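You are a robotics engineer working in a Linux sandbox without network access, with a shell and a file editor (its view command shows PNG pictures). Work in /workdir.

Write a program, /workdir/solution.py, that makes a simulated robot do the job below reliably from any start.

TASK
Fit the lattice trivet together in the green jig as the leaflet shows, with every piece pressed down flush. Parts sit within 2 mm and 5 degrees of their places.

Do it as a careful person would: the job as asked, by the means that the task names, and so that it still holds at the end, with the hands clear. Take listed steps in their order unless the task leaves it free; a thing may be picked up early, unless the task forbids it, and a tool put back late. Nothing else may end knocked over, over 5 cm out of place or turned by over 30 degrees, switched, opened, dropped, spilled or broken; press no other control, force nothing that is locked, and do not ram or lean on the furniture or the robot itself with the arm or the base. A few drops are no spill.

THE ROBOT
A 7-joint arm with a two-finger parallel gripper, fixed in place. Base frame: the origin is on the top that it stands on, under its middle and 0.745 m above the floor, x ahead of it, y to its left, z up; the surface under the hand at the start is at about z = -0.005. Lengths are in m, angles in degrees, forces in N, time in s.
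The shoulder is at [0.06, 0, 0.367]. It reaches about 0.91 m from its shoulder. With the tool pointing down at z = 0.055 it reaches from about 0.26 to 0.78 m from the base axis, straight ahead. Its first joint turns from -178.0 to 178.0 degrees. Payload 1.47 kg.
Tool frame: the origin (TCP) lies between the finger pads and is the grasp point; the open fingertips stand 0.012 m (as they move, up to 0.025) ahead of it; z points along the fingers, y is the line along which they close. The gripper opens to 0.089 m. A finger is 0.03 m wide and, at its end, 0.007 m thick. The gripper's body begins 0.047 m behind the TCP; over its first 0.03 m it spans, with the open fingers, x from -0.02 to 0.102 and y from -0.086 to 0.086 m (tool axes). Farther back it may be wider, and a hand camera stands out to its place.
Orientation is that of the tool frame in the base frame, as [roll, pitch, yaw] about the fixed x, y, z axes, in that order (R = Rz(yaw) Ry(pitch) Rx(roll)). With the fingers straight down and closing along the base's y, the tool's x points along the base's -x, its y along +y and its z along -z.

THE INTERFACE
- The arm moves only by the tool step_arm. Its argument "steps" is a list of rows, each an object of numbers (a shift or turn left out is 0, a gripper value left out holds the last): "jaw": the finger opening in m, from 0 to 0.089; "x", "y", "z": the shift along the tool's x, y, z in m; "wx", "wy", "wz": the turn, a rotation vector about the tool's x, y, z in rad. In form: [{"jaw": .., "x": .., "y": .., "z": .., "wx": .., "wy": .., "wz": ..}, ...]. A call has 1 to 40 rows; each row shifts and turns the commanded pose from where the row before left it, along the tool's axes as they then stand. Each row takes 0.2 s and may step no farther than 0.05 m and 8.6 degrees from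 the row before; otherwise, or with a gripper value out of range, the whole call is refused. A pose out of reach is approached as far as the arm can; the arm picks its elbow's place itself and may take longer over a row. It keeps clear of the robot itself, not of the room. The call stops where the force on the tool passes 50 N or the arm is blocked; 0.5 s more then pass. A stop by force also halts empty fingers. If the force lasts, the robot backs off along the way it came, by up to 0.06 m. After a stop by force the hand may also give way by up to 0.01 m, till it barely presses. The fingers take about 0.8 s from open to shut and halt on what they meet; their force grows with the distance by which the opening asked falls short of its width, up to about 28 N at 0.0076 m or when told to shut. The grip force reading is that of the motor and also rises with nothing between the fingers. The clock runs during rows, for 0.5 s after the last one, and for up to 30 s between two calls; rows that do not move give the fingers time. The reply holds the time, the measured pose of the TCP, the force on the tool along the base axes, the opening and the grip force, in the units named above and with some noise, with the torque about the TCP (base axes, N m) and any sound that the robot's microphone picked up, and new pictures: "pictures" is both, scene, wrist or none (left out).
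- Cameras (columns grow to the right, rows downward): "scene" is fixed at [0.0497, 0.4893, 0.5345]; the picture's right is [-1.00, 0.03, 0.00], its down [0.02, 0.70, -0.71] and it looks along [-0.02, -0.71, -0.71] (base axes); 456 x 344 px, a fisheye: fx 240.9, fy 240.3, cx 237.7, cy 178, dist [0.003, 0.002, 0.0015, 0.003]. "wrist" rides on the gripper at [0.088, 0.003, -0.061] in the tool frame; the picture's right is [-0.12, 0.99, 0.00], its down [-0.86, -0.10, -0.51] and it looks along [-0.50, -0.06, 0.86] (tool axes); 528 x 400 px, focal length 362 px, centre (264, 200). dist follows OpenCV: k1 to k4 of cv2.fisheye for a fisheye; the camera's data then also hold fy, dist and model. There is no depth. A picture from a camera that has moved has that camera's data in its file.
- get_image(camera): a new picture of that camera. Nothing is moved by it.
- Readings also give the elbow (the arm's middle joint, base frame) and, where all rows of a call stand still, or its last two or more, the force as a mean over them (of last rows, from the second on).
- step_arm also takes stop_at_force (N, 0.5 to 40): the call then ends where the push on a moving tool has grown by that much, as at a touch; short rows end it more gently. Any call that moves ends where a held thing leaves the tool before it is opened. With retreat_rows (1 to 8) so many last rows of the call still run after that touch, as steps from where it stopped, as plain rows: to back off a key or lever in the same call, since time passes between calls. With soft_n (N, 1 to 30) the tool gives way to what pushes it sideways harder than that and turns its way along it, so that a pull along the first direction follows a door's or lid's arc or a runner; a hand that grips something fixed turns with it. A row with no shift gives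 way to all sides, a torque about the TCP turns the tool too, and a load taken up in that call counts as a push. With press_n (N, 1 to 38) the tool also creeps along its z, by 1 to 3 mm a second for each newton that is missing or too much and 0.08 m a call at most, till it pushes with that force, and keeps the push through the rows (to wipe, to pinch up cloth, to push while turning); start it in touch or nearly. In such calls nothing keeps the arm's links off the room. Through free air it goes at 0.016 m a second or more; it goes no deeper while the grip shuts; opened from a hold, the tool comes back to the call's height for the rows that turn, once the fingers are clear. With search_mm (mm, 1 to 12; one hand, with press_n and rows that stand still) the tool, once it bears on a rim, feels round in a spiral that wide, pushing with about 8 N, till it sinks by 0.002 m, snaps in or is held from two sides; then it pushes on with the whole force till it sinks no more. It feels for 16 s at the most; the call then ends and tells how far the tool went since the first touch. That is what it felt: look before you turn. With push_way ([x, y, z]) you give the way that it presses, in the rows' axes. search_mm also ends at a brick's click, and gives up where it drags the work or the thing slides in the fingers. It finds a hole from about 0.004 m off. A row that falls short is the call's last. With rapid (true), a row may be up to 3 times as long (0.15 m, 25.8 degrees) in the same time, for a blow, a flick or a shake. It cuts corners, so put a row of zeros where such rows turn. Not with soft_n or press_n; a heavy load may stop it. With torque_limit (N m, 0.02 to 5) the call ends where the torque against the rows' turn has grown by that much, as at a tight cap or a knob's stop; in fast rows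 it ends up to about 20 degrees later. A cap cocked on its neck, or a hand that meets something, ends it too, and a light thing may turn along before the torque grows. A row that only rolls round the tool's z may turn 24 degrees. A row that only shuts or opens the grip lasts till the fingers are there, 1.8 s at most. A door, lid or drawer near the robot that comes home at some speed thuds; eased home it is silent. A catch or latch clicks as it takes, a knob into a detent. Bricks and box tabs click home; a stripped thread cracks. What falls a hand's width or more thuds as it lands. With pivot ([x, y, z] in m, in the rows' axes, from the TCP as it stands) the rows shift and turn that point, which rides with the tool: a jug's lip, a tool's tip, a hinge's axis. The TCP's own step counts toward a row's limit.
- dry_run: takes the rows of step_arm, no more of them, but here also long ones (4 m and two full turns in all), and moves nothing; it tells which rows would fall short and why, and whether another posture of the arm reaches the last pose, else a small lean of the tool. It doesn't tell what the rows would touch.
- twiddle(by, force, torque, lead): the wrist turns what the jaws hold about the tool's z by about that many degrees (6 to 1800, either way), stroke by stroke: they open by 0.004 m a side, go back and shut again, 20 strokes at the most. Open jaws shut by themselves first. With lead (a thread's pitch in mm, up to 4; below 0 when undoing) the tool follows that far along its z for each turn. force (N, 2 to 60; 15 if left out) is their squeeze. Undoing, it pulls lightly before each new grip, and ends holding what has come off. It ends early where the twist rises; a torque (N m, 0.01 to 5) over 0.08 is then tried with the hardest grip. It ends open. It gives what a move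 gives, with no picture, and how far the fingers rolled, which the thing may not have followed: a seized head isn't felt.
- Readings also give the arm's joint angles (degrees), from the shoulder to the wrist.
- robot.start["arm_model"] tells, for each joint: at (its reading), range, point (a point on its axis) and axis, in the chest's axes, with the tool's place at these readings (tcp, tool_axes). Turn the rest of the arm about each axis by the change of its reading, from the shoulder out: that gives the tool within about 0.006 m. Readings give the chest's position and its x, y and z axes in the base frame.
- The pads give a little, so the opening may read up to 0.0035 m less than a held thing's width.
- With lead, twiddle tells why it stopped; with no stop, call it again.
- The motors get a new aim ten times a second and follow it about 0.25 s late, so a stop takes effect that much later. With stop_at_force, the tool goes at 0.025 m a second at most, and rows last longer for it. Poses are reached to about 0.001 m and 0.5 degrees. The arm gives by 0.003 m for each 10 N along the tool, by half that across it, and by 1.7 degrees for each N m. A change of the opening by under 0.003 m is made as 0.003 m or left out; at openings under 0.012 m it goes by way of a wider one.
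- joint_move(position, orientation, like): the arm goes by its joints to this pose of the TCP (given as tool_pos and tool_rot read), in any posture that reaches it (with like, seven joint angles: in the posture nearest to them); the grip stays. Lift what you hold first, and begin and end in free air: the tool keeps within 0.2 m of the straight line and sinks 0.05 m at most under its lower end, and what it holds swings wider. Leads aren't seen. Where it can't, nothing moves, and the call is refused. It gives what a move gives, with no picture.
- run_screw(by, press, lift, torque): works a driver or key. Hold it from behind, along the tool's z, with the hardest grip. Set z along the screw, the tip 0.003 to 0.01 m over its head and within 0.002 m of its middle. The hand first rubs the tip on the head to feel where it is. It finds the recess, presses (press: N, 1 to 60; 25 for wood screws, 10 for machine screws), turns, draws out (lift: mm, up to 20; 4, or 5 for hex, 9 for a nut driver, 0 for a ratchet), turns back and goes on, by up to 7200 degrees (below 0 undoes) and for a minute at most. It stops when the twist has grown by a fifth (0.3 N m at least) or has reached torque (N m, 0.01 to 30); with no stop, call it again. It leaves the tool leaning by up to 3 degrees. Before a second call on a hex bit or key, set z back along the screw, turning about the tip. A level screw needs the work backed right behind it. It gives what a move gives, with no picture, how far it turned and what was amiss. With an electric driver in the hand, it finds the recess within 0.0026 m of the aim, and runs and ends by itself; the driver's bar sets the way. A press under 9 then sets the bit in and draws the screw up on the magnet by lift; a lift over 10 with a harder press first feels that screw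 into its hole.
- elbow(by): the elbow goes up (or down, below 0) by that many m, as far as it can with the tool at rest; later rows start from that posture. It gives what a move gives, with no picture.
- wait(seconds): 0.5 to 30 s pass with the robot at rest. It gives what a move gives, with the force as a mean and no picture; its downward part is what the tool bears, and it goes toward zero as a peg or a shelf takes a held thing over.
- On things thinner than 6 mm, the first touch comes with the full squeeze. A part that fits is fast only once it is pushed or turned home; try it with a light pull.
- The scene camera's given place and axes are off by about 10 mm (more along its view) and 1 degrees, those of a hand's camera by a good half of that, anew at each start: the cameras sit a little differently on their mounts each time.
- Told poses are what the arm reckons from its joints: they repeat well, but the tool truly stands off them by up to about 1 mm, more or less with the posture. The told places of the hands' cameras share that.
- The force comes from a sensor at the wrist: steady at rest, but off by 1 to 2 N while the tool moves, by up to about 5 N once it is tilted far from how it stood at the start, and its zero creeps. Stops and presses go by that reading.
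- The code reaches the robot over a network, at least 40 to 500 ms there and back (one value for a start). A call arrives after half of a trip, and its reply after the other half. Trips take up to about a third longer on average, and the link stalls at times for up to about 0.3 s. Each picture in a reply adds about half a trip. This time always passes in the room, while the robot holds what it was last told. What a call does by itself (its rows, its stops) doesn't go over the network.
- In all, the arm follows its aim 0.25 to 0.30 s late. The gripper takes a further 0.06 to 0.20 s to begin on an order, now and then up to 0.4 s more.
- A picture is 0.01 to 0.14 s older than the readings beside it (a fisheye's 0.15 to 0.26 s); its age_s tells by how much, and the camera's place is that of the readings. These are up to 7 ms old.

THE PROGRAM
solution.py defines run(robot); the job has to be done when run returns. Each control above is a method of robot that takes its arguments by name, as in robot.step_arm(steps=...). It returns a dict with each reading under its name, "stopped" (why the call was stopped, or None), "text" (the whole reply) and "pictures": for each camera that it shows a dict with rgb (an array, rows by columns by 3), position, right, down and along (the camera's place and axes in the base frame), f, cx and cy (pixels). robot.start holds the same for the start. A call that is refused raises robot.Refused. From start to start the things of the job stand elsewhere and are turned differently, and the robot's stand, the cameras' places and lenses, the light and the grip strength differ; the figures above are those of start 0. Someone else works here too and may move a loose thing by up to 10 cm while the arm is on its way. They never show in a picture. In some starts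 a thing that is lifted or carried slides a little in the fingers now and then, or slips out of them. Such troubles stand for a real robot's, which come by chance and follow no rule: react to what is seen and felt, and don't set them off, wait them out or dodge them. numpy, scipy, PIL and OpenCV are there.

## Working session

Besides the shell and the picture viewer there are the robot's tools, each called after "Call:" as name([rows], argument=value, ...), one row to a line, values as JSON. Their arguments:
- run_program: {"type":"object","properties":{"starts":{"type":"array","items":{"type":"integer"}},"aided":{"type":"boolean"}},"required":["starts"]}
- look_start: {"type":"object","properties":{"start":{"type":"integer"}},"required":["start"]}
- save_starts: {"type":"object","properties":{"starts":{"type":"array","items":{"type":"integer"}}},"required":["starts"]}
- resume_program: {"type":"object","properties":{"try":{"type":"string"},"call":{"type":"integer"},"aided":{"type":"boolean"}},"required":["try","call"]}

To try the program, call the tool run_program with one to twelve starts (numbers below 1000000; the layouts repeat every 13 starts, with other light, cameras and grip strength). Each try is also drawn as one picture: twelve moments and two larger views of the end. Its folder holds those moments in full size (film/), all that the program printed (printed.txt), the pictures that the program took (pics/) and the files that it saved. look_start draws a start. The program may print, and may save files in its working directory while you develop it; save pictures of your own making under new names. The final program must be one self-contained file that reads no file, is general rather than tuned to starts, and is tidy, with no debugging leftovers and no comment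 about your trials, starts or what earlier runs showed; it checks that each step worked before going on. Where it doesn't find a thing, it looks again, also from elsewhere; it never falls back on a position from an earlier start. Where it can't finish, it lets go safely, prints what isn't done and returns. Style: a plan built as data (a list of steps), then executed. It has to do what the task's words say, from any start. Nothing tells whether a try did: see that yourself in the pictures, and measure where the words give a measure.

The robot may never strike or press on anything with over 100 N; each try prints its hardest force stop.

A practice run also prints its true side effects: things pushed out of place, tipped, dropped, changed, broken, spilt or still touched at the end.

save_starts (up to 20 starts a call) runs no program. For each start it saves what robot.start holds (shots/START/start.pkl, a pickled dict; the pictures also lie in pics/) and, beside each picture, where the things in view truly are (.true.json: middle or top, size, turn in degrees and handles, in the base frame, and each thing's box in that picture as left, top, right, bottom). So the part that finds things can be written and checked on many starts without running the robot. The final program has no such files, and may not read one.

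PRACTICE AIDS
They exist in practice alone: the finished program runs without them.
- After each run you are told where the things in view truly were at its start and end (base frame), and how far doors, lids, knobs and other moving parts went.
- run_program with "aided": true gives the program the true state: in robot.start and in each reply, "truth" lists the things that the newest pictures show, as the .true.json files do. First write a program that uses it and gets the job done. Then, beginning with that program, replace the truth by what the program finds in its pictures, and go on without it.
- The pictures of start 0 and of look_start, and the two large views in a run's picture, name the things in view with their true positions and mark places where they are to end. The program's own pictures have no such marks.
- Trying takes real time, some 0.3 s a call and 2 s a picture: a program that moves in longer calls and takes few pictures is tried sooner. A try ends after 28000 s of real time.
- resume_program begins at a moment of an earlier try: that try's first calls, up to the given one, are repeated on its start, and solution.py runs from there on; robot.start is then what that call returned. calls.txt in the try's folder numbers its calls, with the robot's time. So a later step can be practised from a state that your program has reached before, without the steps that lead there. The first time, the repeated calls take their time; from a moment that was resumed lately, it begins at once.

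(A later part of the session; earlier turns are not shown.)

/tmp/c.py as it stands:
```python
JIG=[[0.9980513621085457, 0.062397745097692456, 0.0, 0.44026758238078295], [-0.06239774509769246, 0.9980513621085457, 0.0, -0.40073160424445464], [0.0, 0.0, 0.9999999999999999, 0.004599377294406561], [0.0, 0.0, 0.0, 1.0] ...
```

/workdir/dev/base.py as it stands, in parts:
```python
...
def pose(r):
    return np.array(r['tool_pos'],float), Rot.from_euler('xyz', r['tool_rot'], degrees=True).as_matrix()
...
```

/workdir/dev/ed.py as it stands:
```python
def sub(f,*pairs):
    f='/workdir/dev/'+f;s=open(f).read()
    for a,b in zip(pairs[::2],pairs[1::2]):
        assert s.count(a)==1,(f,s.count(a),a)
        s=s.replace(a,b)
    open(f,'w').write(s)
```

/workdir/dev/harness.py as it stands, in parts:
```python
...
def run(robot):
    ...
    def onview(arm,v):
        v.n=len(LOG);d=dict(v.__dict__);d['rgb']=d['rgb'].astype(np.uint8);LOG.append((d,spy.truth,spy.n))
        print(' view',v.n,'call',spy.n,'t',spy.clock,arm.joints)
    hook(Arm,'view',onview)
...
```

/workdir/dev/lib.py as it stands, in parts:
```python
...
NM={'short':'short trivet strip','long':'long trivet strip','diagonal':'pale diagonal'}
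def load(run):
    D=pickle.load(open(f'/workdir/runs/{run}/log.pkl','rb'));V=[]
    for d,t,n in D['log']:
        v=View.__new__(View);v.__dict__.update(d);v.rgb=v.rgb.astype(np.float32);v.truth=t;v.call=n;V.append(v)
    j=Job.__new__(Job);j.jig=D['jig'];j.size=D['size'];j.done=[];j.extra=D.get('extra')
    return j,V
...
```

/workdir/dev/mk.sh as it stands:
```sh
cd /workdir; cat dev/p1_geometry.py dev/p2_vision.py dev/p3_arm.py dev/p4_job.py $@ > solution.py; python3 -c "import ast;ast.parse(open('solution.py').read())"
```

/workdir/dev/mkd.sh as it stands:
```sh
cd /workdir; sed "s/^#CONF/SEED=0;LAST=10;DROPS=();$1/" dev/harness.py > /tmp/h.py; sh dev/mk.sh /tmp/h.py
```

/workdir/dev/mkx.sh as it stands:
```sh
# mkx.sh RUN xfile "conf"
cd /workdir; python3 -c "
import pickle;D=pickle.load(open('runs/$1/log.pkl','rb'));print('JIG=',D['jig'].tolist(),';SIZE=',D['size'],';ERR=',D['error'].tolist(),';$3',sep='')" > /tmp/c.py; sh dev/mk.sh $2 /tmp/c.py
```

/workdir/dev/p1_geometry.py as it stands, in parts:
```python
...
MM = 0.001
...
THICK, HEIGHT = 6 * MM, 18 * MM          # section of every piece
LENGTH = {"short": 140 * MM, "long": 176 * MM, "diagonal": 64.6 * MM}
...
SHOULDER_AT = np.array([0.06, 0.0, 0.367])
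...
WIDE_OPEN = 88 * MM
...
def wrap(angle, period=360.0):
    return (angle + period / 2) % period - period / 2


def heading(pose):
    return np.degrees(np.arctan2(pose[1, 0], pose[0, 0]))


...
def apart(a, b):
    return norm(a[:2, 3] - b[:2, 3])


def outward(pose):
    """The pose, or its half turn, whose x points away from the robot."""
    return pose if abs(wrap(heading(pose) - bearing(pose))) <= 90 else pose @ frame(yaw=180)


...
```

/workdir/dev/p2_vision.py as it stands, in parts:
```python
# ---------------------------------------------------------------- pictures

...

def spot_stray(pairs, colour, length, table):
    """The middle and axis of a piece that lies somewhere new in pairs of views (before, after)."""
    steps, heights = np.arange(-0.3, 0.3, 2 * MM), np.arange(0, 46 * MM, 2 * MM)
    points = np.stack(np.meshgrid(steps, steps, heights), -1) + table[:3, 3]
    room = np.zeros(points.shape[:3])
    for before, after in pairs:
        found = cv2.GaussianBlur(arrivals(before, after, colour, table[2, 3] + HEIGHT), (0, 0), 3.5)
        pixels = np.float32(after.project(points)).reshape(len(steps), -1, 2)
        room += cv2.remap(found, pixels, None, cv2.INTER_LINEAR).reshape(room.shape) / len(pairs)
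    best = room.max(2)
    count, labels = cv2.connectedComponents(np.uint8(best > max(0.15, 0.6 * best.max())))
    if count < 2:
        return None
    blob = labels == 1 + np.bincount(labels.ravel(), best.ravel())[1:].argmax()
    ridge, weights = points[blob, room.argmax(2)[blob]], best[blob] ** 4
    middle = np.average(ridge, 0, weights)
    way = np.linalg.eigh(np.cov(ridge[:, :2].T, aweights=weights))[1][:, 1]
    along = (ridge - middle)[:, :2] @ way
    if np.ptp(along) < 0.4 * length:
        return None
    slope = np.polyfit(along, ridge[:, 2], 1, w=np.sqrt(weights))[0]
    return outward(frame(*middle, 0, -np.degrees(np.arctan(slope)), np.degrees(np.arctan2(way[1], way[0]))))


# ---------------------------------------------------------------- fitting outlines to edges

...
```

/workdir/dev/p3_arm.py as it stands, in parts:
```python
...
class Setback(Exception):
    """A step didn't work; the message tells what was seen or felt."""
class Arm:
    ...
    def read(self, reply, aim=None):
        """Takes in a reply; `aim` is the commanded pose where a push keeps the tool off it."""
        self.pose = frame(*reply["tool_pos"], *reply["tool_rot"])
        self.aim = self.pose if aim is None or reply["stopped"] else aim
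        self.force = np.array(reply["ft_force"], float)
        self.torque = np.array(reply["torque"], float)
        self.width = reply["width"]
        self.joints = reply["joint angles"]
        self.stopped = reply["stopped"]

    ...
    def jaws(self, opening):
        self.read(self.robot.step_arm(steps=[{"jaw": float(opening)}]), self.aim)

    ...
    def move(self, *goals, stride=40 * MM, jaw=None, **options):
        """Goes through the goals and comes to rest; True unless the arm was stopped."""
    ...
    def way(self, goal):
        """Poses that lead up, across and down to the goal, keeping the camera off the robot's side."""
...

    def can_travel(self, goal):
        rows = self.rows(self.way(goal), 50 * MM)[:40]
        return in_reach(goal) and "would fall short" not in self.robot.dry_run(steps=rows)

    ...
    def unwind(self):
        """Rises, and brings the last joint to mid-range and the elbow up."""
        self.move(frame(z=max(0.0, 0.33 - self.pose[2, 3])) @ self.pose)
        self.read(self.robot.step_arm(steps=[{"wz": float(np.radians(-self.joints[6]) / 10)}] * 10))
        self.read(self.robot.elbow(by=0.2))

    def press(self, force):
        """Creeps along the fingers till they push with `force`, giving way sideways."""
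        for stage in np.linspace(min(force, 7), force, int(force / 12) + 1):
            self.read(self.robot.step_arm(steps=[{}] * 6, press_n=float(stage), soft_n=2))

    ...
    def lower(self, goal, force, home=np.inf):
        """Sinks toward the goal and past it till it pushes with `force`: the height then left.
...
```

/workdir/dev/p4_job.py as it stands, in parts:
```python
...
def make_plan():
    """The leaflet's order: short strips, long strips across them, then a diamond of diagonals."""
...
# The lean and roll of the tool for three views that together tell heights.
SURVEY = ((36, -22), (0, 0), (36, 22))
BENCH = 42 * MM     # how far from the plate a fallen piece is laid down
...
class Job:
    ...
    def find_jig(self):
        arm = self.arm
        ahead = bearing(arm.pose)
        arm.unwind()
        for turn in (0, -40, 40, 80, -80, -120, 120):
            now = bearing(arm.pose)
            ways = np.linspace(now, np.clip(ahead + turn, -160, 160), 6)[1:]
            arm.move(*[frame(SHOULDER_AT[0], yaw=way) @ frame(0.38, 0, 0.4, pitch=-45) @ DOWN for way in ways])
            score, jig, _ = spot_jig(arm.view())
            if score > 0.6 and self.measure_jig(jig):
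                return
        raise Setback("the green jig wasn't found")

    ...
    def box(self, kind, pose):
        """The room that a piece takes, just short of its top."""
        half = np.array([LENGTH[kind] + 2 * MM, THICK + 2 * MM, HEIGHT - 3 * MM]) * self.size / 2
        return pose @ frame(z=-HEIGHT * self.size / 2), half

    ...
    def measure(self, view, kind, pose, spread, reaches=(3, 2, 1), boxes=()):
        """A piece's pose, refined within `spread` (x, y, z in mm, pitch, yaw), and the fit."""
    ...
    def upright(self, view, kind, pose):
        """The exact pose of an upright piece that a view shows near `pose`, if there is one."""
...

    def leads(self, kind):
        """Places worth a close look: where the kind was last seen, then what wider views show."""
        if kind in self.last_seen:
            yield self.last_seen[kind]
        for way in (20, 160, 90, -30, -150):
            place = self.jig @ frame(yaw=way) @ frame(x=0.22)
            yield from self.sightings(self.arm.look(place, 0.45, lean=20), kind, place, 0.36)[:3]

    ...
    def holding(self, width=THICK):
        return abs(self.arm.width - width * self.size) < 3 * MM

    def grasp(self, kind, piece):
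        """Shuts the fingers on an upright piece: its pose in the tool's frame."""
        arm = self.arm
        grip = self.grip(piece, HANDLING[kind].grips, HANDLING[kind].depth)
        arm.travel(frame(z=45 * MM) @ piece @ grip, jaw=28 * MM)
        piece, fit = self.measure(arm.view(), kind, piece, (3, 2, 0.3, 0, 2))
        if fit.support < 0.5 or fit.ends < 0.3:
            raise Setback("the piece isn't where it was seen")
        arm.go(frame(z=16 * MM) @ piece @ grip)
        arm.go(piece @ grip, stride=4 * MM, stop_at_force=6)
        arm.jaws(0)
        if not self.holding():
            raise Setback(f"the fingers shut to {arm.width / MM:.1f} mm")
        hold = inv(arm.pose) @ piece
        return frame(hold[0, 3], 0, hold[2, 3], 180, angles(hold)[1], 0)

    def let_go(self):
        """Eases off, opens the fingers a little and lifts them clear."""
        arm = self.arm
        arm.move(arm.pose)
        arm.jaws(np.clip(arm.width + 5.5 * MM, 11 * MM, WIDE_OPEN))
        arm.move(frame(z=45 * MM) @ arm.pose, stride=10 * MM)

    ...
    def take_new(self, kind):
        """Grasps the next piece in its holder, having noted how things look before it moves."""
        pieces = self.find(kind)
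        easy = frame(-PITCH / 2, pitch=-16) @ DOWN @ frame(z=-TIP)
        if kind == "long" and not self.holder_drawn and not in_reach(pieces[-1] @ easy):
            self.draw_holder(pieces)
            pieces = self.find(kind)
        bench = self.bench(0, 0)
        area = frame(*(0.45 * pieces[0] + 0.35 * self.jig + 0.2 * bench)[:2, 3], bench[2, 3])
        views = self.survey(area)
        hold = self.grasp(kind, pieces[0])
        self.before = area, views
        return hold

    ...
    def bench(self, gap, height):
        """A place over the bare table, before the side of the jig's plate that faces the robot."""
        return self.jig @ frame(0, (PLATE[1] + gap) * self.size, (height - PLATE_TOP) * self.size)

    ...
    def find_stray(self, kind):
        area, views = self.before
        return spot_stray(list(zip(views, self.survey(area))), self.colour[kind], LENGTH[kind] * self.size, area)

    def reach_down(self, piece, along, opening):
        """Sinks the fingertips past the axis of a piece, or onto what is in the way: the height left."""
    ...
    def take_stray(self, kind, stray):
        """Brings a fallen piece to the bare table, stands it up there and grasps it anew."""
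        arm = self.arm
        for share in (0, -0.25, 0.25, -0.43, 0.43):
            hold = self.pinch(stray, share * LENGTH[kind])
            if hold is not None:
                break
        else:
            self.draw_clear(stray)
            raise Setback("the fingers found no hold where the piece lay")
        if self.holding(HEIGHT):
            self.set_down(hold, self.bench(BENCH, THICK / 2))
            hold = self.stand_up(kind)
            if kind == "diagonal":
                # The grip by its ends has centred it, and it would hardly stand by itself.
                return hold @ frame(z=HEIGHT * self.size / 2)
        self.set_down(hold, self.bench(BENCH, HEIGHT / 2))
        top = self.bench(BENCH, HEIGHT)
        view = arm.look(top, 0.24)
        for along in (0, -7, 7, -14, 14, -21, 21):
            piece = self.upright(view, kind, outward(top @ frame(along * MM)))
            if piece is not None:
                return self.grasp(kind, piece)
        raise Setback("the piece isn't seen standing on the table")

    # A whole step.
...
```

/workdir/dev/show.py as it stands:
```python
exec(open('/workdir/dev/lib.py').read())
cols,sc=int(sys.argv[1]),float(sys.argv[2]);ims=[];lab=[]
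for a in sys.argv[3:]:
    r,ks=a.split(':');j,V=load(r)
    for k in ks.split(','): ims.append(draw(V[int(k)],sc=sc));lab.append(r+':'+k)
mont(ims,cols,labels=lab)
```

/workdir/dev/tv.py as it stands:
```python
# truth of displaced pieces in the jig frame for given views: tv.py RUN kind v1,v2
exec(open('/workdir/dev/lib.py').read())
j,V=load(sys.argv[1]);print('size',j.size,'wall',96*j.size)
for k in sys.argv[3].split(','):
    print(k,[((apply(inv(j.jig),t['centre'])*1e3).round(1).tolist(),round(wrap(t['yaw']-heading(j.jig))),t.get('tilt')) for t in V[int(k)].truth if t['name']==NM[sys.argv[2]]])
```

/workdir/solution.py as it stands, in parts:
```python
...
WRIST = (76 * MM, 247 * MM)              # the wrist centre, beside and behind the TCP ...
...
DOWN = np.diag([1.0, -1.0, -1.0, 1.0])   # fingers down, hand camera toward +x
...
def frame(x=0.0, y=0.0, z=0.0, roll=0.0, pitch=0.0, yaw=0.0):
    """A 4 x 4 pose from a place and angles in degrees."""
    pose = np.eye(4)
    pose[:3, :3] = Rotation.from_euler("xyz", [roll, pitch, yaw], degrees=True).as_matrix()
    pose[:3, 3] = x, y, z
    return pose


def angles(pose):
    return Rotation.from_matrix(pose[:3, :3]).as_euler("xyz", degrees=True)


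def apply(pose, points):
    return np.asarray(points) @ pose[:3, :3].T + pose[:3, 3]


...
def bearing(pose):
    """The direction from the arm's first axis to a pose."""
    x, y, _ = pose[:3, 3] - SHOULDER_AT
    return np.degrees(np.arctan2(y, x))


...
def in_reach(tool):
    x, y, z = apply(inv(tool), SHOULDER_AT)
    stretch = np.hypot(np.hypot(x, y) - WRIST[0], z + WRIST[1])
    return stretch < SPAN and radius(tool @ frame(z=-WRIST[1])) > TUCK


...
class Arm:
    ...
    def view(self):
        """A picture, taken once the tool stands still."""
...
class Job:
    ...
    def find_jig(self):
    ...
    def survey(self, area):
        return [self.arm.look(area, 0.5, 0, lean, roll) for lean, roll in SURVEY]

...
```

View /tmp/m.png

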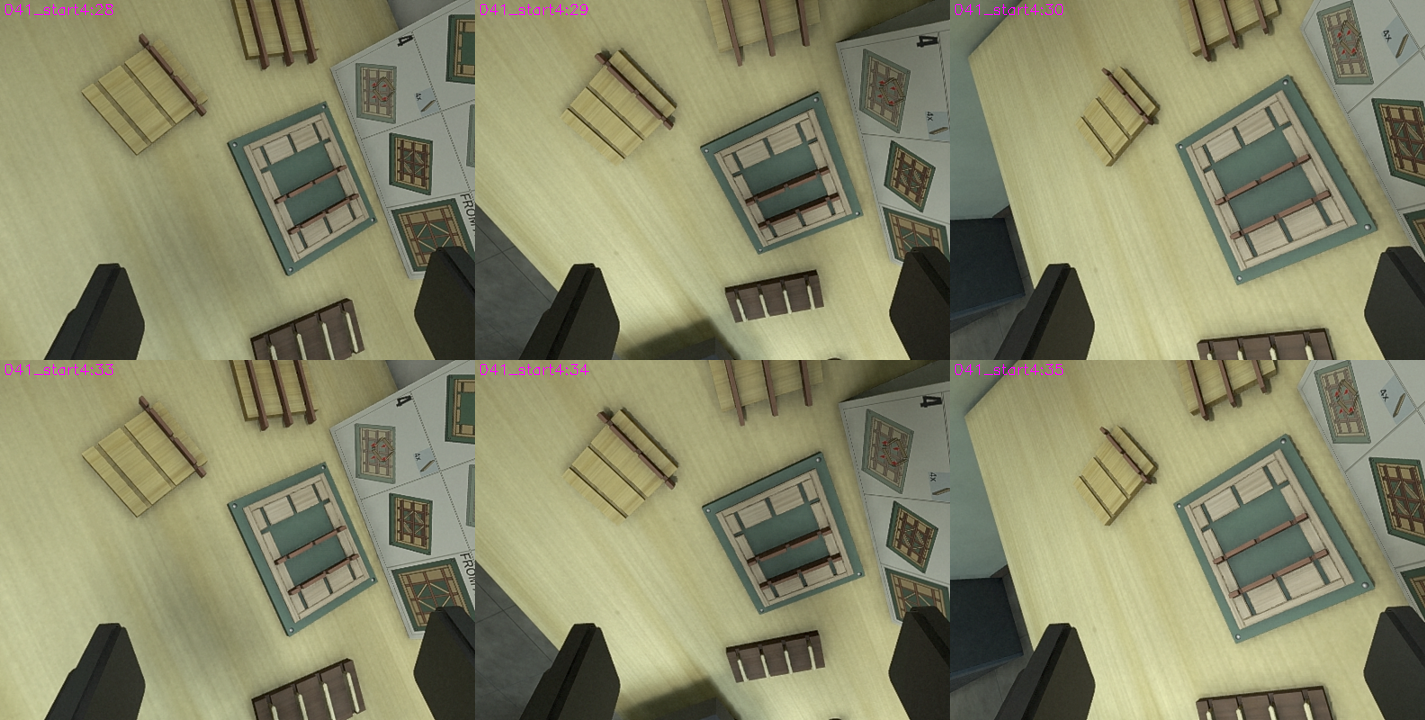

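```bash
cd /workdir && python3 - <<'E'
import glob,re,collections
for f in sorted(glob.glob('runs/*/out.txt')):
    L=open(f).read().split('\n');step='';n=0;ev=[];t=0;kinds=collections.Counter()
    for i,l in enumerate(L):
        if l.startswith('====='): step=' '.join(l.split()[1:-2])
        if l.startswith(' view'): t=l.split()[5]
        if l.startswith('  hold'): n+=1;kinds[step[:1]]+=1
        if ('!!' in l and 'left the tool' in l) or 'slipped out' in l: ev.append((step,n,t,L[i-1].split()[0]))
    if ev: print(f[5:-8],dict(kinds),ev)
E
```

```text
018_start4 {'s': 3} [('short strip 3', 3, '163.9', 'hold')]
019_start1 {'s': 3, 'l': 1} [('long strip 1', 4, '234.2', 'hold')]
019_start7 {'s': 3} [('short strip 3', 3, '145.2', 'hold')]
026_start7 {'s': 2} [('short strip 2', 2, '141.1', 'hold')]
027_start0 {'s': 6} [('short strip 2', 3, '486.9', 'side'), ('short strip 2', 3, '559.2', 'side')]
027_start7 {'s': 2} [('short strip 1', 1, '77.9', 'hold'), ('short strip 1', 2, '265.1', 'pinch')]
027_start8 {'s': 1} [('short strip 1', 1, '137.6', 'pinch'), ('short strip 1', 1, '171.5', 'pinch')]
033_start1 {'s': 3, 'l': 6, 'd': 1} [('long strip 2', 7, '643.6', 'INJECT'), ('diagonal 1', 10, '1270.4', 'pinch')]
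033_start4 {'s': 4, 'l': 6} [('short strip 2', 2, '140.1', 'hold')]
033_start9 {'s': 3, 'l': 5} [('long strip 3', 8, '716.5', 'long')]
041_start10 {'s': 4, 'l': 4} [('long strip 2', 7, '761.0', 'lower')]
041_start4 {'s': 4} [('short strip 3', 4, '279.5', 'hold')]
041_start5 {'s': 4, 'l': 4, 'd': 4} [('diagonal 3', 12, '1253.4', 'lower'), ('diagonal 3', 12, '1253.4', 'lower'), ('diagonal 3', 12, '1253.4', 'lower')]
041_start8 {'s': 4, 'l': 4, 'd': 4} [('diagonal 3', 12, '1143.7', 'lower'), ('diagonal 3', 12, '1418.6', 'lower'), ('diagonal 3', 12, '1489.4', 'lower')]
```

```bash
cd /workdir && cat dev/st2.py; cat dev/x11.py; cat dev/ed.py; cat runs/042_start2/printed.txt; grep -c . runs/042_start2/calls.txt; head -5 runs/042_start2/calls.txt
```

```text
import sys,re,glob
R={}
for pat in sys.argv[1:]:
  for f in sorted(glob.glob(f'/workdir/runs/{pat}/out.txt')):
    for l in open(f):
        m=re.search(r'view (\d+)',l)
        if m: v=m[1]
        m=re.search(r'in_hand held (\w+) \[ *(\S+).*ends (\S+).*TRUE \[ *(\S+) +(\S+) +([-\d.]+).*tilt (\S+)',l)
        if m: cur=[f.split('/')[-2][1:].replace('start','')+':'+v,*map(float,m.groups()[1:])];R.setdefault(m[1],[]).append(cur)
        m=re.search(r'lower insert \S+ left (\S+)',l)
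        if m: cur.append(float(m[1]))
for k in ('short','diagonal'):
    print(k)
    for c in sorted(R[k],key=lambda c:c[-1]): print('%s dx %.1f tx %.1f n%d L%.1f;'%(c[0],c[1],c[3],len(c)-7,c[-1]),end=' ')
    print()


def run(robot):
    np.set_printoptions(suppress=True,precision=1,linewidth=200)
    robot.start['pictures']=robot.get_image(camera='wrist')['pictures']
    job=Job(robot);arm=job.arm;job.jig=np.array(JIG);job.size=SIZE;arm.mount_error=np.array(ERR)
    B=job.bench(0,0)
    jw=arm.jaws
    def jaws(o):
        jw(o);print(' jaws %.0f'%(o*1e3),arm.width,(inv(B)@arm.pose)[:3,3]*1e3,arm.force,arm.joints)
        if o>.06: robot.get_image(camera='scene');robot.get_image(camera='wrist')
    arm.jaws=jaws
    job.set_down(frame(z=TIP)@DOWN,job.bench(BENCH,THICK/2))
    h=job.stand_up('diagonal')
    job.set_down(h,job.bench(BENCH,HEIGHT/2));top=job.bench(BENCH,HEIGHT);v=arm.look(top,.24)
    print(job.measure(v,'diagonal',top,(3,2,.3,0,2),(5,3,2,1))[1])
def sub(f,*pairs):
    f='/workdir/dev/'+f;s=open(f).read()
    for a,b in zip(pairs[::2],pairs[1::2]):
        assert s.count(a)==1,(f,s.count(a),a)
        s=s.replace(a,b)
    open(f,'w').write(s)
The trivet is fitted together and pressed flush.
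808
1 2.0 s step_arm
2 5.0 s step_arm
3 6.2 s elbow
4 10.7 s step_arm
5 11.9 s step_arm
```

```bash
cd /workdir && cp solution.py dev/old/clean_042.py && cat > dev/x12.py <<'E'


def run(robot):
    np.set_printoptions(suppress=True,precision=1,linewidth=200)
    job=Job(robot);arm=job.arm
    def look(target, distance, swing=0, lean=10, roll=0):
        self=arm
        for more in sorted(range(-40, 60, 5), key=abs):
            tool = frame(yaw=bearing(target) + swing, roll=roll) @ frame(pitch=-lean - more) @ DOWN
            camera = tool @ self.mount @ self.mount_error
            tool[:3, 3] = target[:3, 3] - apply(camera, [0, -0.1 * distance, distance])
            if not in_reach(tool): continue
            try:
                r=robot.joint_move(position=tool[:3,3].tolist(),orientation=angles(tool).tolist(),like=[bearing(tool@frame(z=-WRIST[1])),20,0,110,0,50,-swing])
            except robot.Refused as e:
                print('refused',more,str(e)[:200]);continue
            self.read(r);break
        print(more,r['clock'],arm.joints,(arm.pose-tool)[:3,3]*1e3,r['stopped'],[l for l in r['text'].split('\n') if ':' not in l[:16]])
        return self.view()
    arm.look=look
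    job.find_jig()
    for xy in ((.1,.1),(-.12,.12),(.1,0)):
        job.survey(job.jig@frame(*xy))
        arm.look(job.jig@frame(2*xy[0],2*xy[1]),.26)
E
sh dev/mk.sh dev/x12.py
```

```text
(no output)
```

Call:
run_program(starts=[5], aided=true)

```text
start 5: the program ran to its end; ended at 89 s after 75 calls; force stops 0; side effects: none; picture: runs/043_start5/film.png
truly, at the start (base frame, m): short trivet strip middle [0.602, -0.087, 0.014], turned -157.0 degrees; long trivet strip middle [0.729, -0.269, 0.014], turned 3.0 degrees; short trivet strip middle [0.608, -0.132, 0.014], turned -157.0 degrees; long trivet strip middle [0.732, -0.311, 0.014], turned 3.0 degrees; short trivet strip middle [0.635, -0.165, 0.014], turned -157.0 degrees; long trivet strip middle [0.734, -0.354, 0.014], turned 3.0 degrees; pale diagonal middle [0.247, -0.259, 0.014], turned -4.0 degrees; pale diagonal middle [0.244, -0.302, 0.014], turned -4.0 degrees; pale diagonal middle [0.241, -0.344, 0.014], turned -4.0 degrees; short strip holder middle [0.618, -0.126, 0.003], turned -157.0 degrees
truly, at the end (base frame, m): short trivet strip middle [0.602, -0.087, 0.014], turned -157.0 degrees; long trivet strip middle [0.729, -0.269, 0.014], turned 3.0 degrees; short trivet strip middle [0.608, -0.132, 0.014], turned -157.0 degrees; long trivet strip middle [0.732, -0.311, 0.014], turned 3.0 degrees; short trivet strip middle [0.635, -0.165, 0.014], turned -157.0 degrees; long trivet strip middle [0.734, -0.354, 0.014], turned 3.0 degrees; pale diagonal middle [0.247, -0.259, 0.014], turned -4.0 degrees; pale diagonal middle [0.244, -0.302, 0.014], turned -4.0 degrees; pale diagonal middle [0.241, -0.344, 0.014], turned -4.0 degrees; long strip holder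 middle [0.732, -0.311, 0.003], turned -177.0 degrees; short strip holder middle [0.618, -0.126, 0.003], turned -157.0 degrees; leaflet middle [0.426, -0.55, 0.126], turned -177.0 degrees
0 18.7 [-30.7, -2.3, -3.9, 119.5, -1.5, 42.9, 3.6] [ 0.3 -0.4 -0.4] None []
0 23.8 [-35.0, 16.8, 1.3, 124.1, -16.5, 26.7, 41.8] [ 0.3 -0.4 -0.7] None []
0 26.3 [-38.8, 27.8, -1.1, 104.0, 0.7, 48.1, 76.9] [-0.3 -0.5 -0.3] None []
0 30.8 [-24.9, 33.2, -11.8, 112.1, 11.1, 35.8, -6.9] [ 0.3  0.3 -0. ] None []
0 34.5 [-43.7, 28.1, 8.7, 111.7, -6.0, 40.7, -84.7] [-0.3  0.3 -0.4] None []
0 47.8 [-31.3, -15.9, 39.0, 133.9, -38.4, 41.9, 49.3] [-0.3  0.3 -0.2] None []
10 50.8 [-19.8, 25.3, -0.6, 70.7, -0.1, 74.2, 2.1] [ 0.  -0.7 -0.1] None []
0 53.8 [-20.9, -20.4, -25.9, 137.5, 37.3, 39.9, -42.4] [ 0.2  0.7 -0. ] None []
0 58.1 [-14.4, 31.2, 6.4, 100.7, -5.7, 38.1, 4.9] [-0.8 -1.5  0.8] None []
0 62.9 [0.3, -43.9, 20.3, 154.2, -30.4, 62.9, 58.0] [-0.4 -0.3 -0.5] None []
0 66.8 [-29.5, 7.9, -4.5, 95.0, 0.6, 77.2, 2.2] [ 0.2 -0.2  0.2] None []
refused 0 it found no way there; nothing moved
refused -5 it found no way there; nothing moved
-10 69.7 [-78.4, -32.7, 0.5, 141.0, 36.2, 68.8, -49.1] [-0.5 -0.1 -0.3] None []
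-10 73.7 [-1.9, -39.6, -37.1, 171.1, -32.0, 46.9, 25.9] [ 0.1 -0.   0.1] None []
0 76.9 [-44.4, -4.1, 42.0, 124.0, -47.0, 44.0, 52.1] [ 0.2 -0.1 -0.3] None []
15 79.7 [-27.0, 24.8, -1.8, 72.7, 0.5, 67.5, 1.8] [ 0.3 -0.6  0.4] None []
0 82.5 [-23.0, -9.6, -29.4, 127.8, 42.8, 39.9, -44.4] [ 0.2 -0.1  0.1] None []
0 86.9 [-24.4, 48.1, -0.3, 71.9, 0.0, 50.2, 1.0] [-0.2  0.1 -0. ] None []
```

```bash
cd /workdir && cat > dev/t8.py <<'E'
exec(open('/workdir/dev/lib.py').read())
import inspect
src=open('/workdir/dev/p2_vision.py').read();i=src.index('def spot_stray');src=src[i:src.index('# ------',i)]
src=src.replace("    if count < 2:","    G['max']=best.max();G['len']=0\n    if count < 2:").replace("    if np.ptp(along)","    G['len']=np.ptp(along)/length;G['wid']=np.ptp((ridge-middle)[:,:2]@(way[::-1]*[1,-1]))\n    if np.ptp(along)")
G={};exec(src)
for run in sys.argv[1:]:
    j,V=load(run)
    for e in j.extra or []:
        if len(e['before'])!=3: continue
        r=spot_stray([(V[a],V[b]) for a,b in zip(e['before'],e['after'])],e['colour'],LENGTH[e['kind']]*j.size,e['area'])
        T=[t for b in e['after'] for t in V[b].truth if t['name']==NM[e['kind']]]
        s=''
        if r is not None and T:
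            t=min(T,key=lambda t:norm(t['centre']-r[:3,3]));s=(apply(inv(r),t['centre'])*1e3).round(0),t.get('tilt')
        print(run[:3]+run[9:],e['after'][0],e['kind'][0],'%.2f %.2f %.0f'%(G['max'],G['len'],G.get('wid',0)*1e3),*s,flush=True)
E
export OMP_NUM_THREADS=1; (python3 dev/t8.py 041_start3 041_start4 041_start5 033_start1 033_start3 > /tmp/a.txt &  python3 dev/t8.py 041_start8 041_start10 033_start4 033_start9 > /tmp/b.txt; wait); cat /tmp/a.txt /tmp/b.txt | sort -k4 -n | sed 's/  */ /g'
```

```text
0414 33 s 0.33 0.49 50 [164. 86. -72.] 0
0413 55 l 0.36 0.92 33 [10. 4. 2.] 0
0418 70 d 0.38 1.02 19 [ 6. 0. -11.] 0
0414 37 s 0.46 0.46 46 [127. 140. -24.] 0
0414 41 s 0.49 1.16 40 [100. 140. 1.] 0
0414 45 s 0.51 1.23 39 [ 69. 142. 4.] 0
0418 20 s 0.51 0.95 16 [-14. -0. -1.] 0
0331 52 l 0.60 1.04 27 [-4. 2. -1.] 5
0414 20 s 0.63 1.00 33 [-6. -1. 2.] 0
0414 49 s 0.65 1.03 48 [ 77. 140. 1.] 0
0418 48 l 0.68 1.02 34 [-19. -0. -5.] 0
0418 98 d 0.69 0.88 20 [ 0. -1. -2.] 81
0333 56 l 0.70 0.96 27 [-6. 2. -4.] 90
0333 48 l 0.71 0.96 28 [-6. 2. -4.] 90
0333 52 l 0.72 0.96 27 [-6. 1. -3.] 90
0339 35 l 0.73 0.98 37 [3. 0. 4.] 5
0334 20 s 0.74 1.01 33 [-6. 1. 3.] 90
0334 69 l 0.74 1.03 45 [-8. -1. 6.] 0
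0415 50 l 0.74 1.00 27 [-11. 4. 4.] 5
0334 42 l 0.77 1.00 26 [ 4. -0. 5.] 30
0413 20 s 0.78 0.99 33 [-15. 2. 0.] 90
0418 110 d 0.80 0.97 24 [ 3. 0. -2.] 90
0339 67 l 0.81 0.97 32 [-15. 1. -2.] 90
04110 20 s 0.81 0.99 24 [-0. -1. 0.] 91
0413 24 s 0.81 0.99 35 [-10. 1. 2.] 90
0415 21 s 0.81 1.01 26 [-3. -1. 1.] 90
0339 71 l 0.82 0.97 32 [-12. 1. -2.] 90
0418 102 d 0.82 0.97 25 [ 1. 1. -2.] 90
0418 106 d 0.82 0.97 24 [ 1. 0. -2.] 90
0339 75 l 0.83 0.98 34 [-10. 3. -6.] 90
0413 87 d 0.83 1.09 44 [ 105. -197. -81.] 0
0415 83 d 0.83 1.21 36 [-2. 1. 1.] 90
0418 114 d 0.83 0.97 26 [ 1. 0. -2.] 90
0413 95 d 0.84 1.09 32 [0. 5. 1.] 90
0339 48 l 0.85 1.01 21 [8. 1. 4.] 90
0413 91 d 0.85 1.18 26 [0. 0. 0.] 90
0413 83 d 0.86 1.09 29 [-2. 5. 2.] 90
0331 77 d 0.87 1.10 21 [ 3. -1. -2.] 90
0339 62 l 0.87 1.00 34 [1. 1. 6.] 89
0415 87 d 0.88 1.10 38 [ 0. -0. 7.] 180
0331 73 d 0.89 1.06 31 [1. 1. 1.] 90
0333 43 l 0.89 1.02 32 [-11. 1. -0.] 90
04110 51 l 0.90 1.05 25 [-12. 1. 5.] 42
0331 38 l 0.91 1.00 26 [-0. 1. 5.] 90
0331 81 d 0.91 1.10 29 [2. 2. 1.] 90
0331 85 d 0.91 1.10 25 [ 1. -0. 0.] 90
0413 79 d 0.91 1.08 29 [6. 2. 3.] 90
0334 55 l 0.93 1.02 29 [1. 1. 5.] 90
0415 108 d 0.93 1.12 24
04110 55 l 0.94 1.01 24 [-2. -1. 3.] 90
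0415 72 d 0.95 0.87 31 [-0. -0. -2.] 96
0418 87 d 0.95 0.98 30 [ 1. 1. -2.] 90
0418 83 d 0.96 1.01 28 [ 1. 0. -1.] 90
```

```bash
cd /workdir && python3 dev/tv.py 041_start10 long 47,52,56,59,63,66 | sed 's/, 0)/)/g'; python3 dev/show.py 3 0.9 041_start10:47,52,56,63,64,65
```

```text
size 1.0225261548456408 wall 98.16251086518152
47 [([0.5, -1.5, 9.1], 0), ([266.1, -19.3, 7.1], -13), ([255.6, -64.0, 7.1], -13)]
52 [([0.5, -1.5, 9.1], 0), ([197.3, -41.1, 13.1], -13, 42), ([255.6, -64.0, 7.1], -13, 1)]
56 [([0.5, -1.5, 9.1], 0), ([197.9, -23.1, 7.1], 1, 90), ([247.3, -102.8, -8.9], -14, 90)]
59 [([0.5, -1.5, 9.1], 0), ([-1.8, 140.6, -2.9], 0), ([247.3, -102.8, -8.9], -14, 90)]
63 [([0.5, -1.5, 9.1], 0), ([0.7, -54.5, 9.1], 0), ([247.3, -102.8, -8.9], -14, 90)]
66 [([0.5, -1.5, 9.1], 0), ([0.7, -54.5, 9.1], 0), ([247.3, -102.8, -8.9], -14, 90)]
```

View /tmp/m.png

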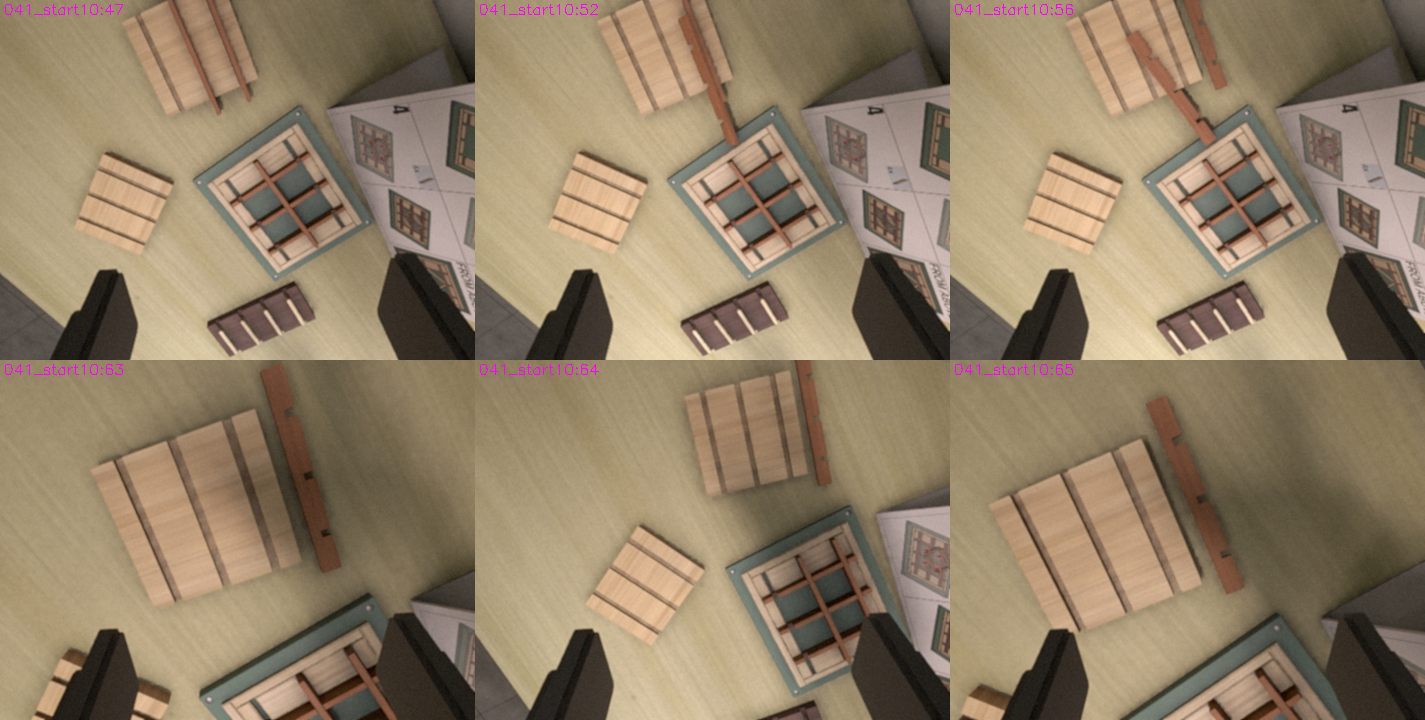

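```bash
cd /workdir && python3 - <<'E'
exec(open('/workdir/dev/ed.py').read())
s=open('dev/p3_arm.py').read()
a=s.index('    def can_travel');b=s.index('    def press(')
s=s[:a]+'''    def rise(self, level):
        self.move(frame(z=max(0.0, level - self.pose[2, 3])) @ self.pose)

    def swing_to(self, goal):
        """Goes by the joints to a pose in free air, with the elbow up; True if it got there."""
        way = bearing(goal @ frame(z=-WRIST[1]))
        posture = np.array([way, 20, 0, 110, 0, 50, wrap(way - heading(goal))])
        try:
            self.read(self.robot.joint_move(position=goal[:3, 3].tolist(), orientation=angles(goal).tolist(),
                                            like=posture.tolist()))
        except self.robot.Refused:
            return False
        return not self.stopped

    def look(self, target, distance, swing=0, lean=10, roll=0):
        """A view of the target from a distance; the tool leans otherwise where it has to."""
        self.rise(0.12)
        if self.width < WIDE_OPEN - 3 * MM:
            self.jaws(WIDE_OPEN)
        for more in sorted(range(-40, 60, 5), key=abs):
            tool = frame(yaw=bearing(target) + swing, roll=roll) @ frame(pitch=-lean - more) @ DOWN
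            camera = tool @ self.mount @ self.mount_error
            tool[:3, 3] = target[:3, 3] - apply(camera, [0, -0.1 * distance, distance])
            if in_reach(tool) and self.swing_to(tool):
                return self.view()
        raise Setback("the camera couldn't be brought where it was needed")

'''+s[b:]
open('dev/p3_arm.py','w').write(s)
sub('p3_arm.py','''        self.joints = reply["joint angles"]
''','')
sub('harness.py',"spy.clock,arm.joints","spy.clock,spy.last['joint angles']")
sub('p4_job.py','''        ahead = bearing(arm.pose)
        arm.unwind()
        for turn in (0, -40, 40, 80, -80, -120, 120):
            now = bearing(arm.pose)
            ways = np.linspace(now, np.clip(ahead + turn, -160, 160), 6)[1:]
            arm.move(*[frame(SHOULDER_AT[0], yaw=way) @ frame(0.38, 0, 0.4, pitch=-45) @ DOWN for way in ways])
''','''        ahead = bearing(arm.pose)
        for turn in (0, -40, 40, 80, 0, -80, -120, -40, 40, 120):
            arm.rise(0.33)
            arm.swing_to(frame(SHOULDER_AT[0], yaw=ahead + turn) @ frame(0.38, 0, 0.4, pitch=-45) @ DOWN)
''',
'SURVEY = ((36, -22), (0, 0), (36, 22))','SURVEY = ((36, -22), (36, 22), (0, 0))',
'''        self.before = area, views
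''','''        self.before = area, views, pieces[0]
''',
'''        area, views = self.before
        return spot''','''        """Where the piece lies that was last taken, unless it is back in its holder."""
        area, views, slot = self.before
        if self.standing(kind, slot) is not None:
            return None
        return spot''',
'''        hold = inv(arm.pose) @ piece
        arm.move(frame(z=20 * MM) @ arm.pose, stride=4 * MM, stop_at_force=8)
        return hold if self.holding() or self.holding(HEIGHT) else None
''','''        grip = arm.pose
        arm.move(frame(z=20 * MM) @ grip, stride=4 * MM, stop_at_force=8)
        if self.holding() or self.holding(HEIGHT):
            return inv(grip) @ piece
        if 2 * MM < arm.width < opening - 3 * MM:
            arm.move(grip, stride=4 * MM, stop_at_force=4)
            self.let_go()
        return None
''',
'''        top = self.bench(BENCH, HEIGHT)
        view = arm.look(top, 0.24)
        for along in (0, -7, 7, -14, 14, -21, 21):
            piece = self.upright(view, kind, outward(top @ frame(along * MM)))
            if piece is not None:
                return self.grasp(kind, piece)
        raise Setback("the piece isn't seen standing on the table")
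''','''        piece = self.standing(kind, self.bench(BENCH, HEIGHT))
        if piece is None:
            raise Setback("the piece isn't seen standing on the table")
        return self.grasp(kind, piece)
''',
'''stands it up there and grasps it anew."""
        arm = self.arm
''','''stands it up there and grasps it anew."""
''',
'''    def leads(self, kind):''','''    def standing(self, kind, top):
        """Looks for an upright piece at `top` or a little farther along: its pose, if there is one."""
        view = self.arm.look(top, 0.24)
        for along in (0, -7, 7, -14, 14, -21, 21):
            piece = self.upright(view, kind, outward(top @ frame(along * MM)))
            if piece is not None:
                return piece
        return None

    def leads(self, kind):''')
s=open('dev/p2_vision.py').read()
a=s.index('    best = room.max(2)');b=s.index('# ---------------------------------------------------------------- fitting')
s=s[:a]+'''    best = room.max(2) * (np.hypot(steps, steps[:, None]) < 0.28)
    count, labels = cv2.connectedComponents(np.uint8(best > max(0.15, 0.6 * best.max())))
    for label in sorted(range(1, count), key=lambda label: -best[labels == label].sum()):
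        blob = labels == label
        ridge, weights = points[blob, room.argmax(2)[blob]], best[blob] ** 4
        middle = np.average(ridge, 0, weights)
        offsets = (ridge - middle)[:, :2]
        way = np.linalg.eigh(offsets.T * weights @ offsets)[1][:, 1]
        if 0.55 < np.ptp(offsets @ way) / length < 1.5:
            slope = np.polyfit(offsets @ way, ridge[:, 2], 1, w=np.sqrt(weights))[0]
            return outward(frame(*middle, 0, *np.degrees([-np.arctan(slope), np.arctan2(way[1], way[0])])))
    return None


'''+s[b:]
open('dev/p2_vision.py','w').write(s)
E
cat > dev/t9.py <<'E'
exec(open('/workdir/dev/lib.py').read())
for run in sys.argv[1:]:
    j,V=load(run);plan=make_plan();j.done=plan;v=V[-1];o=[]
    for step in plan:
        boxes = [j.box(s.kind, j.seat(s)) for s in j.done if s is not step]
        seat = j.seat(step)
        piece, fit = j.measure(v, step.kind, seat, (2, 1, 0.5, 0.5, 1), (2, 1), boxes)
        o.append('%.2f/%.1f'%(fit.support,apart(piece,seat)*1e3))
    print(run,*o)
E
OMP_NUM_THREADS=1 python3 dev/t9.py $(ls runs | grep ^026)
```

```text
026_start1 0.97/0.3 0.93/0.5 0.91/0.7 0.97/0.5 0.98/0.4 0.99/0.6 0.93/0.7 0.93/0.4 0.87/0.4 0.92/0.5
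026_start11 0.99/0.6 0.97/0.7 0.93/0.8 0.97/0.9 0.98/0.8 1.00/0.8 0.96/1.1 0.91/1.1 0.91/1.3 0.91/0.4
026_start2 0.96/1.4 0.96/1.2 0.94/1.0 0.91/1.1 0.98/1.4 0.96/0.9 0.91/0.9 0.93/1.0 0.91/0.8 0.89/0.8
026_start3 0.98/0.8 0.98/0.7 0.96/0.7 0.98/1.0 0.98/1.0 0.99/0.9 0.84/0.2 0.95/1.0 0.89/1.2 0.96/0.1
026_start4 0.00/0.0 0.00/0.0 0.00/0.0 0.00/0.0 0.00/0.0 0.00/0.0 0.00/0.0 0.00/0.0 0.00/0.0 0.00/0.0
026_start5 0.97/0.5 0.92/0.5 0.93/0.7 0.95/0.5 0.98/0.7 0.98/0.3 0.89/0.8 0.89/1.5 0.95/0.8 0.95/0.7
026_start6 0.96/0.3 0.96/0.3 0.95/0.4 0.97/0.7 0.99/0.5 0.99/0.5 0.84/0.7 0.86/1.2 0.91/0.7 0.91/0.2
026_start7 1.00/0.5 0.11/0.4 0.47/1.5 0.39/1.9 0.61/2.0 0.52/0.2 0.03/0.0 0.03/0.8 0.05/0.5 0.08/1.3
026_start9 0.97/0.6 0.94/0.5 0.96/0.5 0.98/0.5 0.99/0.6 0.98/0.7 0.93/0.8 0.92/0.7 0.82/1.2 0.87/1.1
```

```bash
cd /workdir && sed -n 900,920p runs/041_start8/calls.txt | tr '\n' ';'; cat > dev/x13.py <<'E'


def run(robot):
    np.set_printoptions(suppress=True,precision=1,linewidth=200)
    robot.start['pictures']=robot.get_image(camera='wrist')['pictures']
    job=Job(robot);arm=job.arm;job.jig=np.array(JIG);job.size=SIZE;arm.mount_error=np.array(ERR)
    B=job.bench(0,0);L=LENGTH['diagonal']*SIZE
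    rd=arm.read
    def read(r,aim=None): rd(r,aim);arm.g=r['grip_force']
    arm.read=read
    def tr():
        T=[t for t in robot.get_image(camera='wrist')['truth'] if t['name']=='pale diagonal']
        t=min(T,key=lambda t:norm(t['centre']-job.bench(BENCH,0)[:3,3]));return apply(inv(B),t['centre'])*1e3,round(wrap(t['yaw']-heading(B),180)),t.get('tilt')
    def st(n,t=False): print(n,'w %.1f g %.0f'%(arm.width*1e3,arm.g),(inv(B)@arm.pose)[:3,3]*1e3,'Fz %.1f'%arm.force[2],tr() if t else '')
    print(L)
    job.reach_down(job.bench(BENCH - 6 * MM, 0) @ frame(yaw=-90), 0.0, L + 14 * MM)
    arm.lower(frame(z=-6 * MM) @ arm.pose, 2);st('touch',1)
    arm.move(frame(z=3 * MM) @ arm.pose)
    arm.jaws(L+3*MM);st('near',1)
    arm.lower(frame(z=-2 * MM) @ arm.pose, 2);st('touch')
    T=arm.pose
    for h in HS:
        arm.move(frame(z=h*MM)@T)
        arm.jaws(L-SQ*MM);st('shut %s'%h,1)
        arm.move(frame(z=10*MM)@arm.pose,stride=4*MM);st(' lifted',1)
        arm.move(frame(z=h*MM)@T,stride=4*MM)
        arm.jaws(L+3*MM)
E
sh dev/mkx.sh 041_start8 dev/x13.py "HS=(0,1,2,3);SQ=3"
```

```text
900 1164.5 s step_arm;901 1165.3 s step_arm;902 1166.1 s step_arm;903 1166.9 s step_arm;904 1168.3 s step_arm;905 1169.3 s step_arm;906 1171.5 s step_arm;907 1176.7 s step_arm;908 1182.1 s step_arm;909 1182.9 s step_arm;910 1183.8 s step_arm;911 1184.6 s step_arm;912 1185.4 s step_arm;913 1186.8 s step_arm;914 1187.6 s step_arm;915 1188.4 s step_arm;916 1189.2 s step_arm;917 1190.6 s step_arm;918 1193.2 s step_arm;919 1194.6 s step_arm;920 1196.0 s step_arm;
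```

Call:
resume_program(try="041_start8", call=906, aided=true)

```text
start 8: the program ran to its end; ended at 1225 s after 45 calls; force stops 1, the hardest at 50 N; side effects: none; picture: runs/044_start8/film.png
truly, at the start (base frame, m): short trivet strip middle [0.731, -0.035, 0.014], turned 171.0 degrees; long trivet strip middle [0.776, -0.272, 0.014], turned -11.0 degrees; short trivet strip middle [0.715, -0.078, 0.014], turned 171.0 degrees; long trivet strip middle [0.767, -0.315, 0.014], turned -11.0 degrees; short trivet strip middle [0.709, -0.121, 0.014], turned 171.0 degrees; long trivet strip middle [0.758, -0.358, 0.014], turned -11.0 degrees; pale diagonal middle [0.277, -0.113, 0.014], turned -14.0 degrees; pale diagonal middle [0.266, -0.156, 0.014], turned -14.0 degrees; pale diagonal middle [0.256, -0.199, 0.014], turned -14.0 degrees; pale diagonal middle [0.245, -0.242, 0.014], turned -14.0 degrees; diagonal holder middle [0.261, -0.177, 0.004], turned 166.0 degrees; short strip holder middle [0.715, -0.078, 0.004], turned 171.0 degrees; leaflet middle [0.455, -0.529, 0.122], turned -173.0 degrees
truly, at the end (base frame, m): short trivet strip middle [0.57, -0.303, 0.016], turned 97.0 degrees; long trivet strip middle [0.519, -0.309, 0.016], turned 7.0 degrees; short trivet strip middle [0.519, -0.309, 0.016], turned 97.0 degrees; long trivet strip middle [0.525, -0.359, 0.016], turned 7.0 degrees; short trivet strip middle [0.468, -0.315, 0.016], turned 97.0 degrees; long trivet strip middle [0.513, -0.258, 0.016], turned 7.0 degrees; pale diagonal middle [0.542, -0.28, 0.016], turned -39.0 degrees; pale diagonal middle [0.503, -0.175, -0.001], turned 7.0 degrees; pale diagonal middle [0.242, -0.24, 0.014], turned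 -17.0 degrees; short strip holder middle [0.715, -0.078, 0.004], turned 171.0 degrees; diagonal holder middle [0.258, -0.176, 0.004], turned 164.0 degrees; long strip holder middle [0.767, -0.315, 0.004], turned 169.0 degrees; leaflet middle [0.455, -0.529, 0.122], turned -173.0 degrees
0.06325688445817051
touch w 76.8 g 0 [ 0.9 35.5 17.1] Fz 2.4 (array([ 3.9, 40.8,  3.7]), -2, 90)
near w 65.5 g 0 [ 1.1 35.1 20.7] Fz 0.1 (array([ 1.8, 40. ,  3.7]), -1, 90)
touch w 66.1 g 2 [ 1.5 35.1 20.2] Fz 5.1 
shut 0 w 63.2 g 17 [ 1.8 34.8 21. ] Fz 3.0 (array([ 1.8, 40. ,  3.7]), -1, 90)
 lifted w 63.2 g 18 [ 1.1 35.2 30.4] Fz 0.0 (array([ 1.8, 40. , 12.7]), -1, 90)
shut 1 w 63.2 g 16 [ 1.1 34.9 21.1] Fz 0.4 (array([ 0.8, 40.1,  3.7]), -1, 90)
 lifted w 63.2 g 16 [ 0.7 35.6 30.9] Fz -0.1 (array([ 0.9, 41.1, 13.7]), -1, 90)
shut 2 w 61.2 g 0 [ 2.1 34.5 25.5] Fz 2.3 (array([ 1.8, 40. ,  3.7]), -1, 90)
 lifted w 60.9 g 0 [ 2.1 34.7 34.2] Fz 0.0 (array([ 1.8, 40. ,  3.7]), -1, 90)
shut 3 w 59.7 g 22 [ 2.7 35.4 26.5] Fz 9.5 (array([ 1.8, 40. ,  4.7]), 0, 90)
 lifted w 60.9 g 6 [ 1.3 35.1 24.8] Fz 1.9 (array([ 0.8, 40.1,  5.7]), 0, 90)
```

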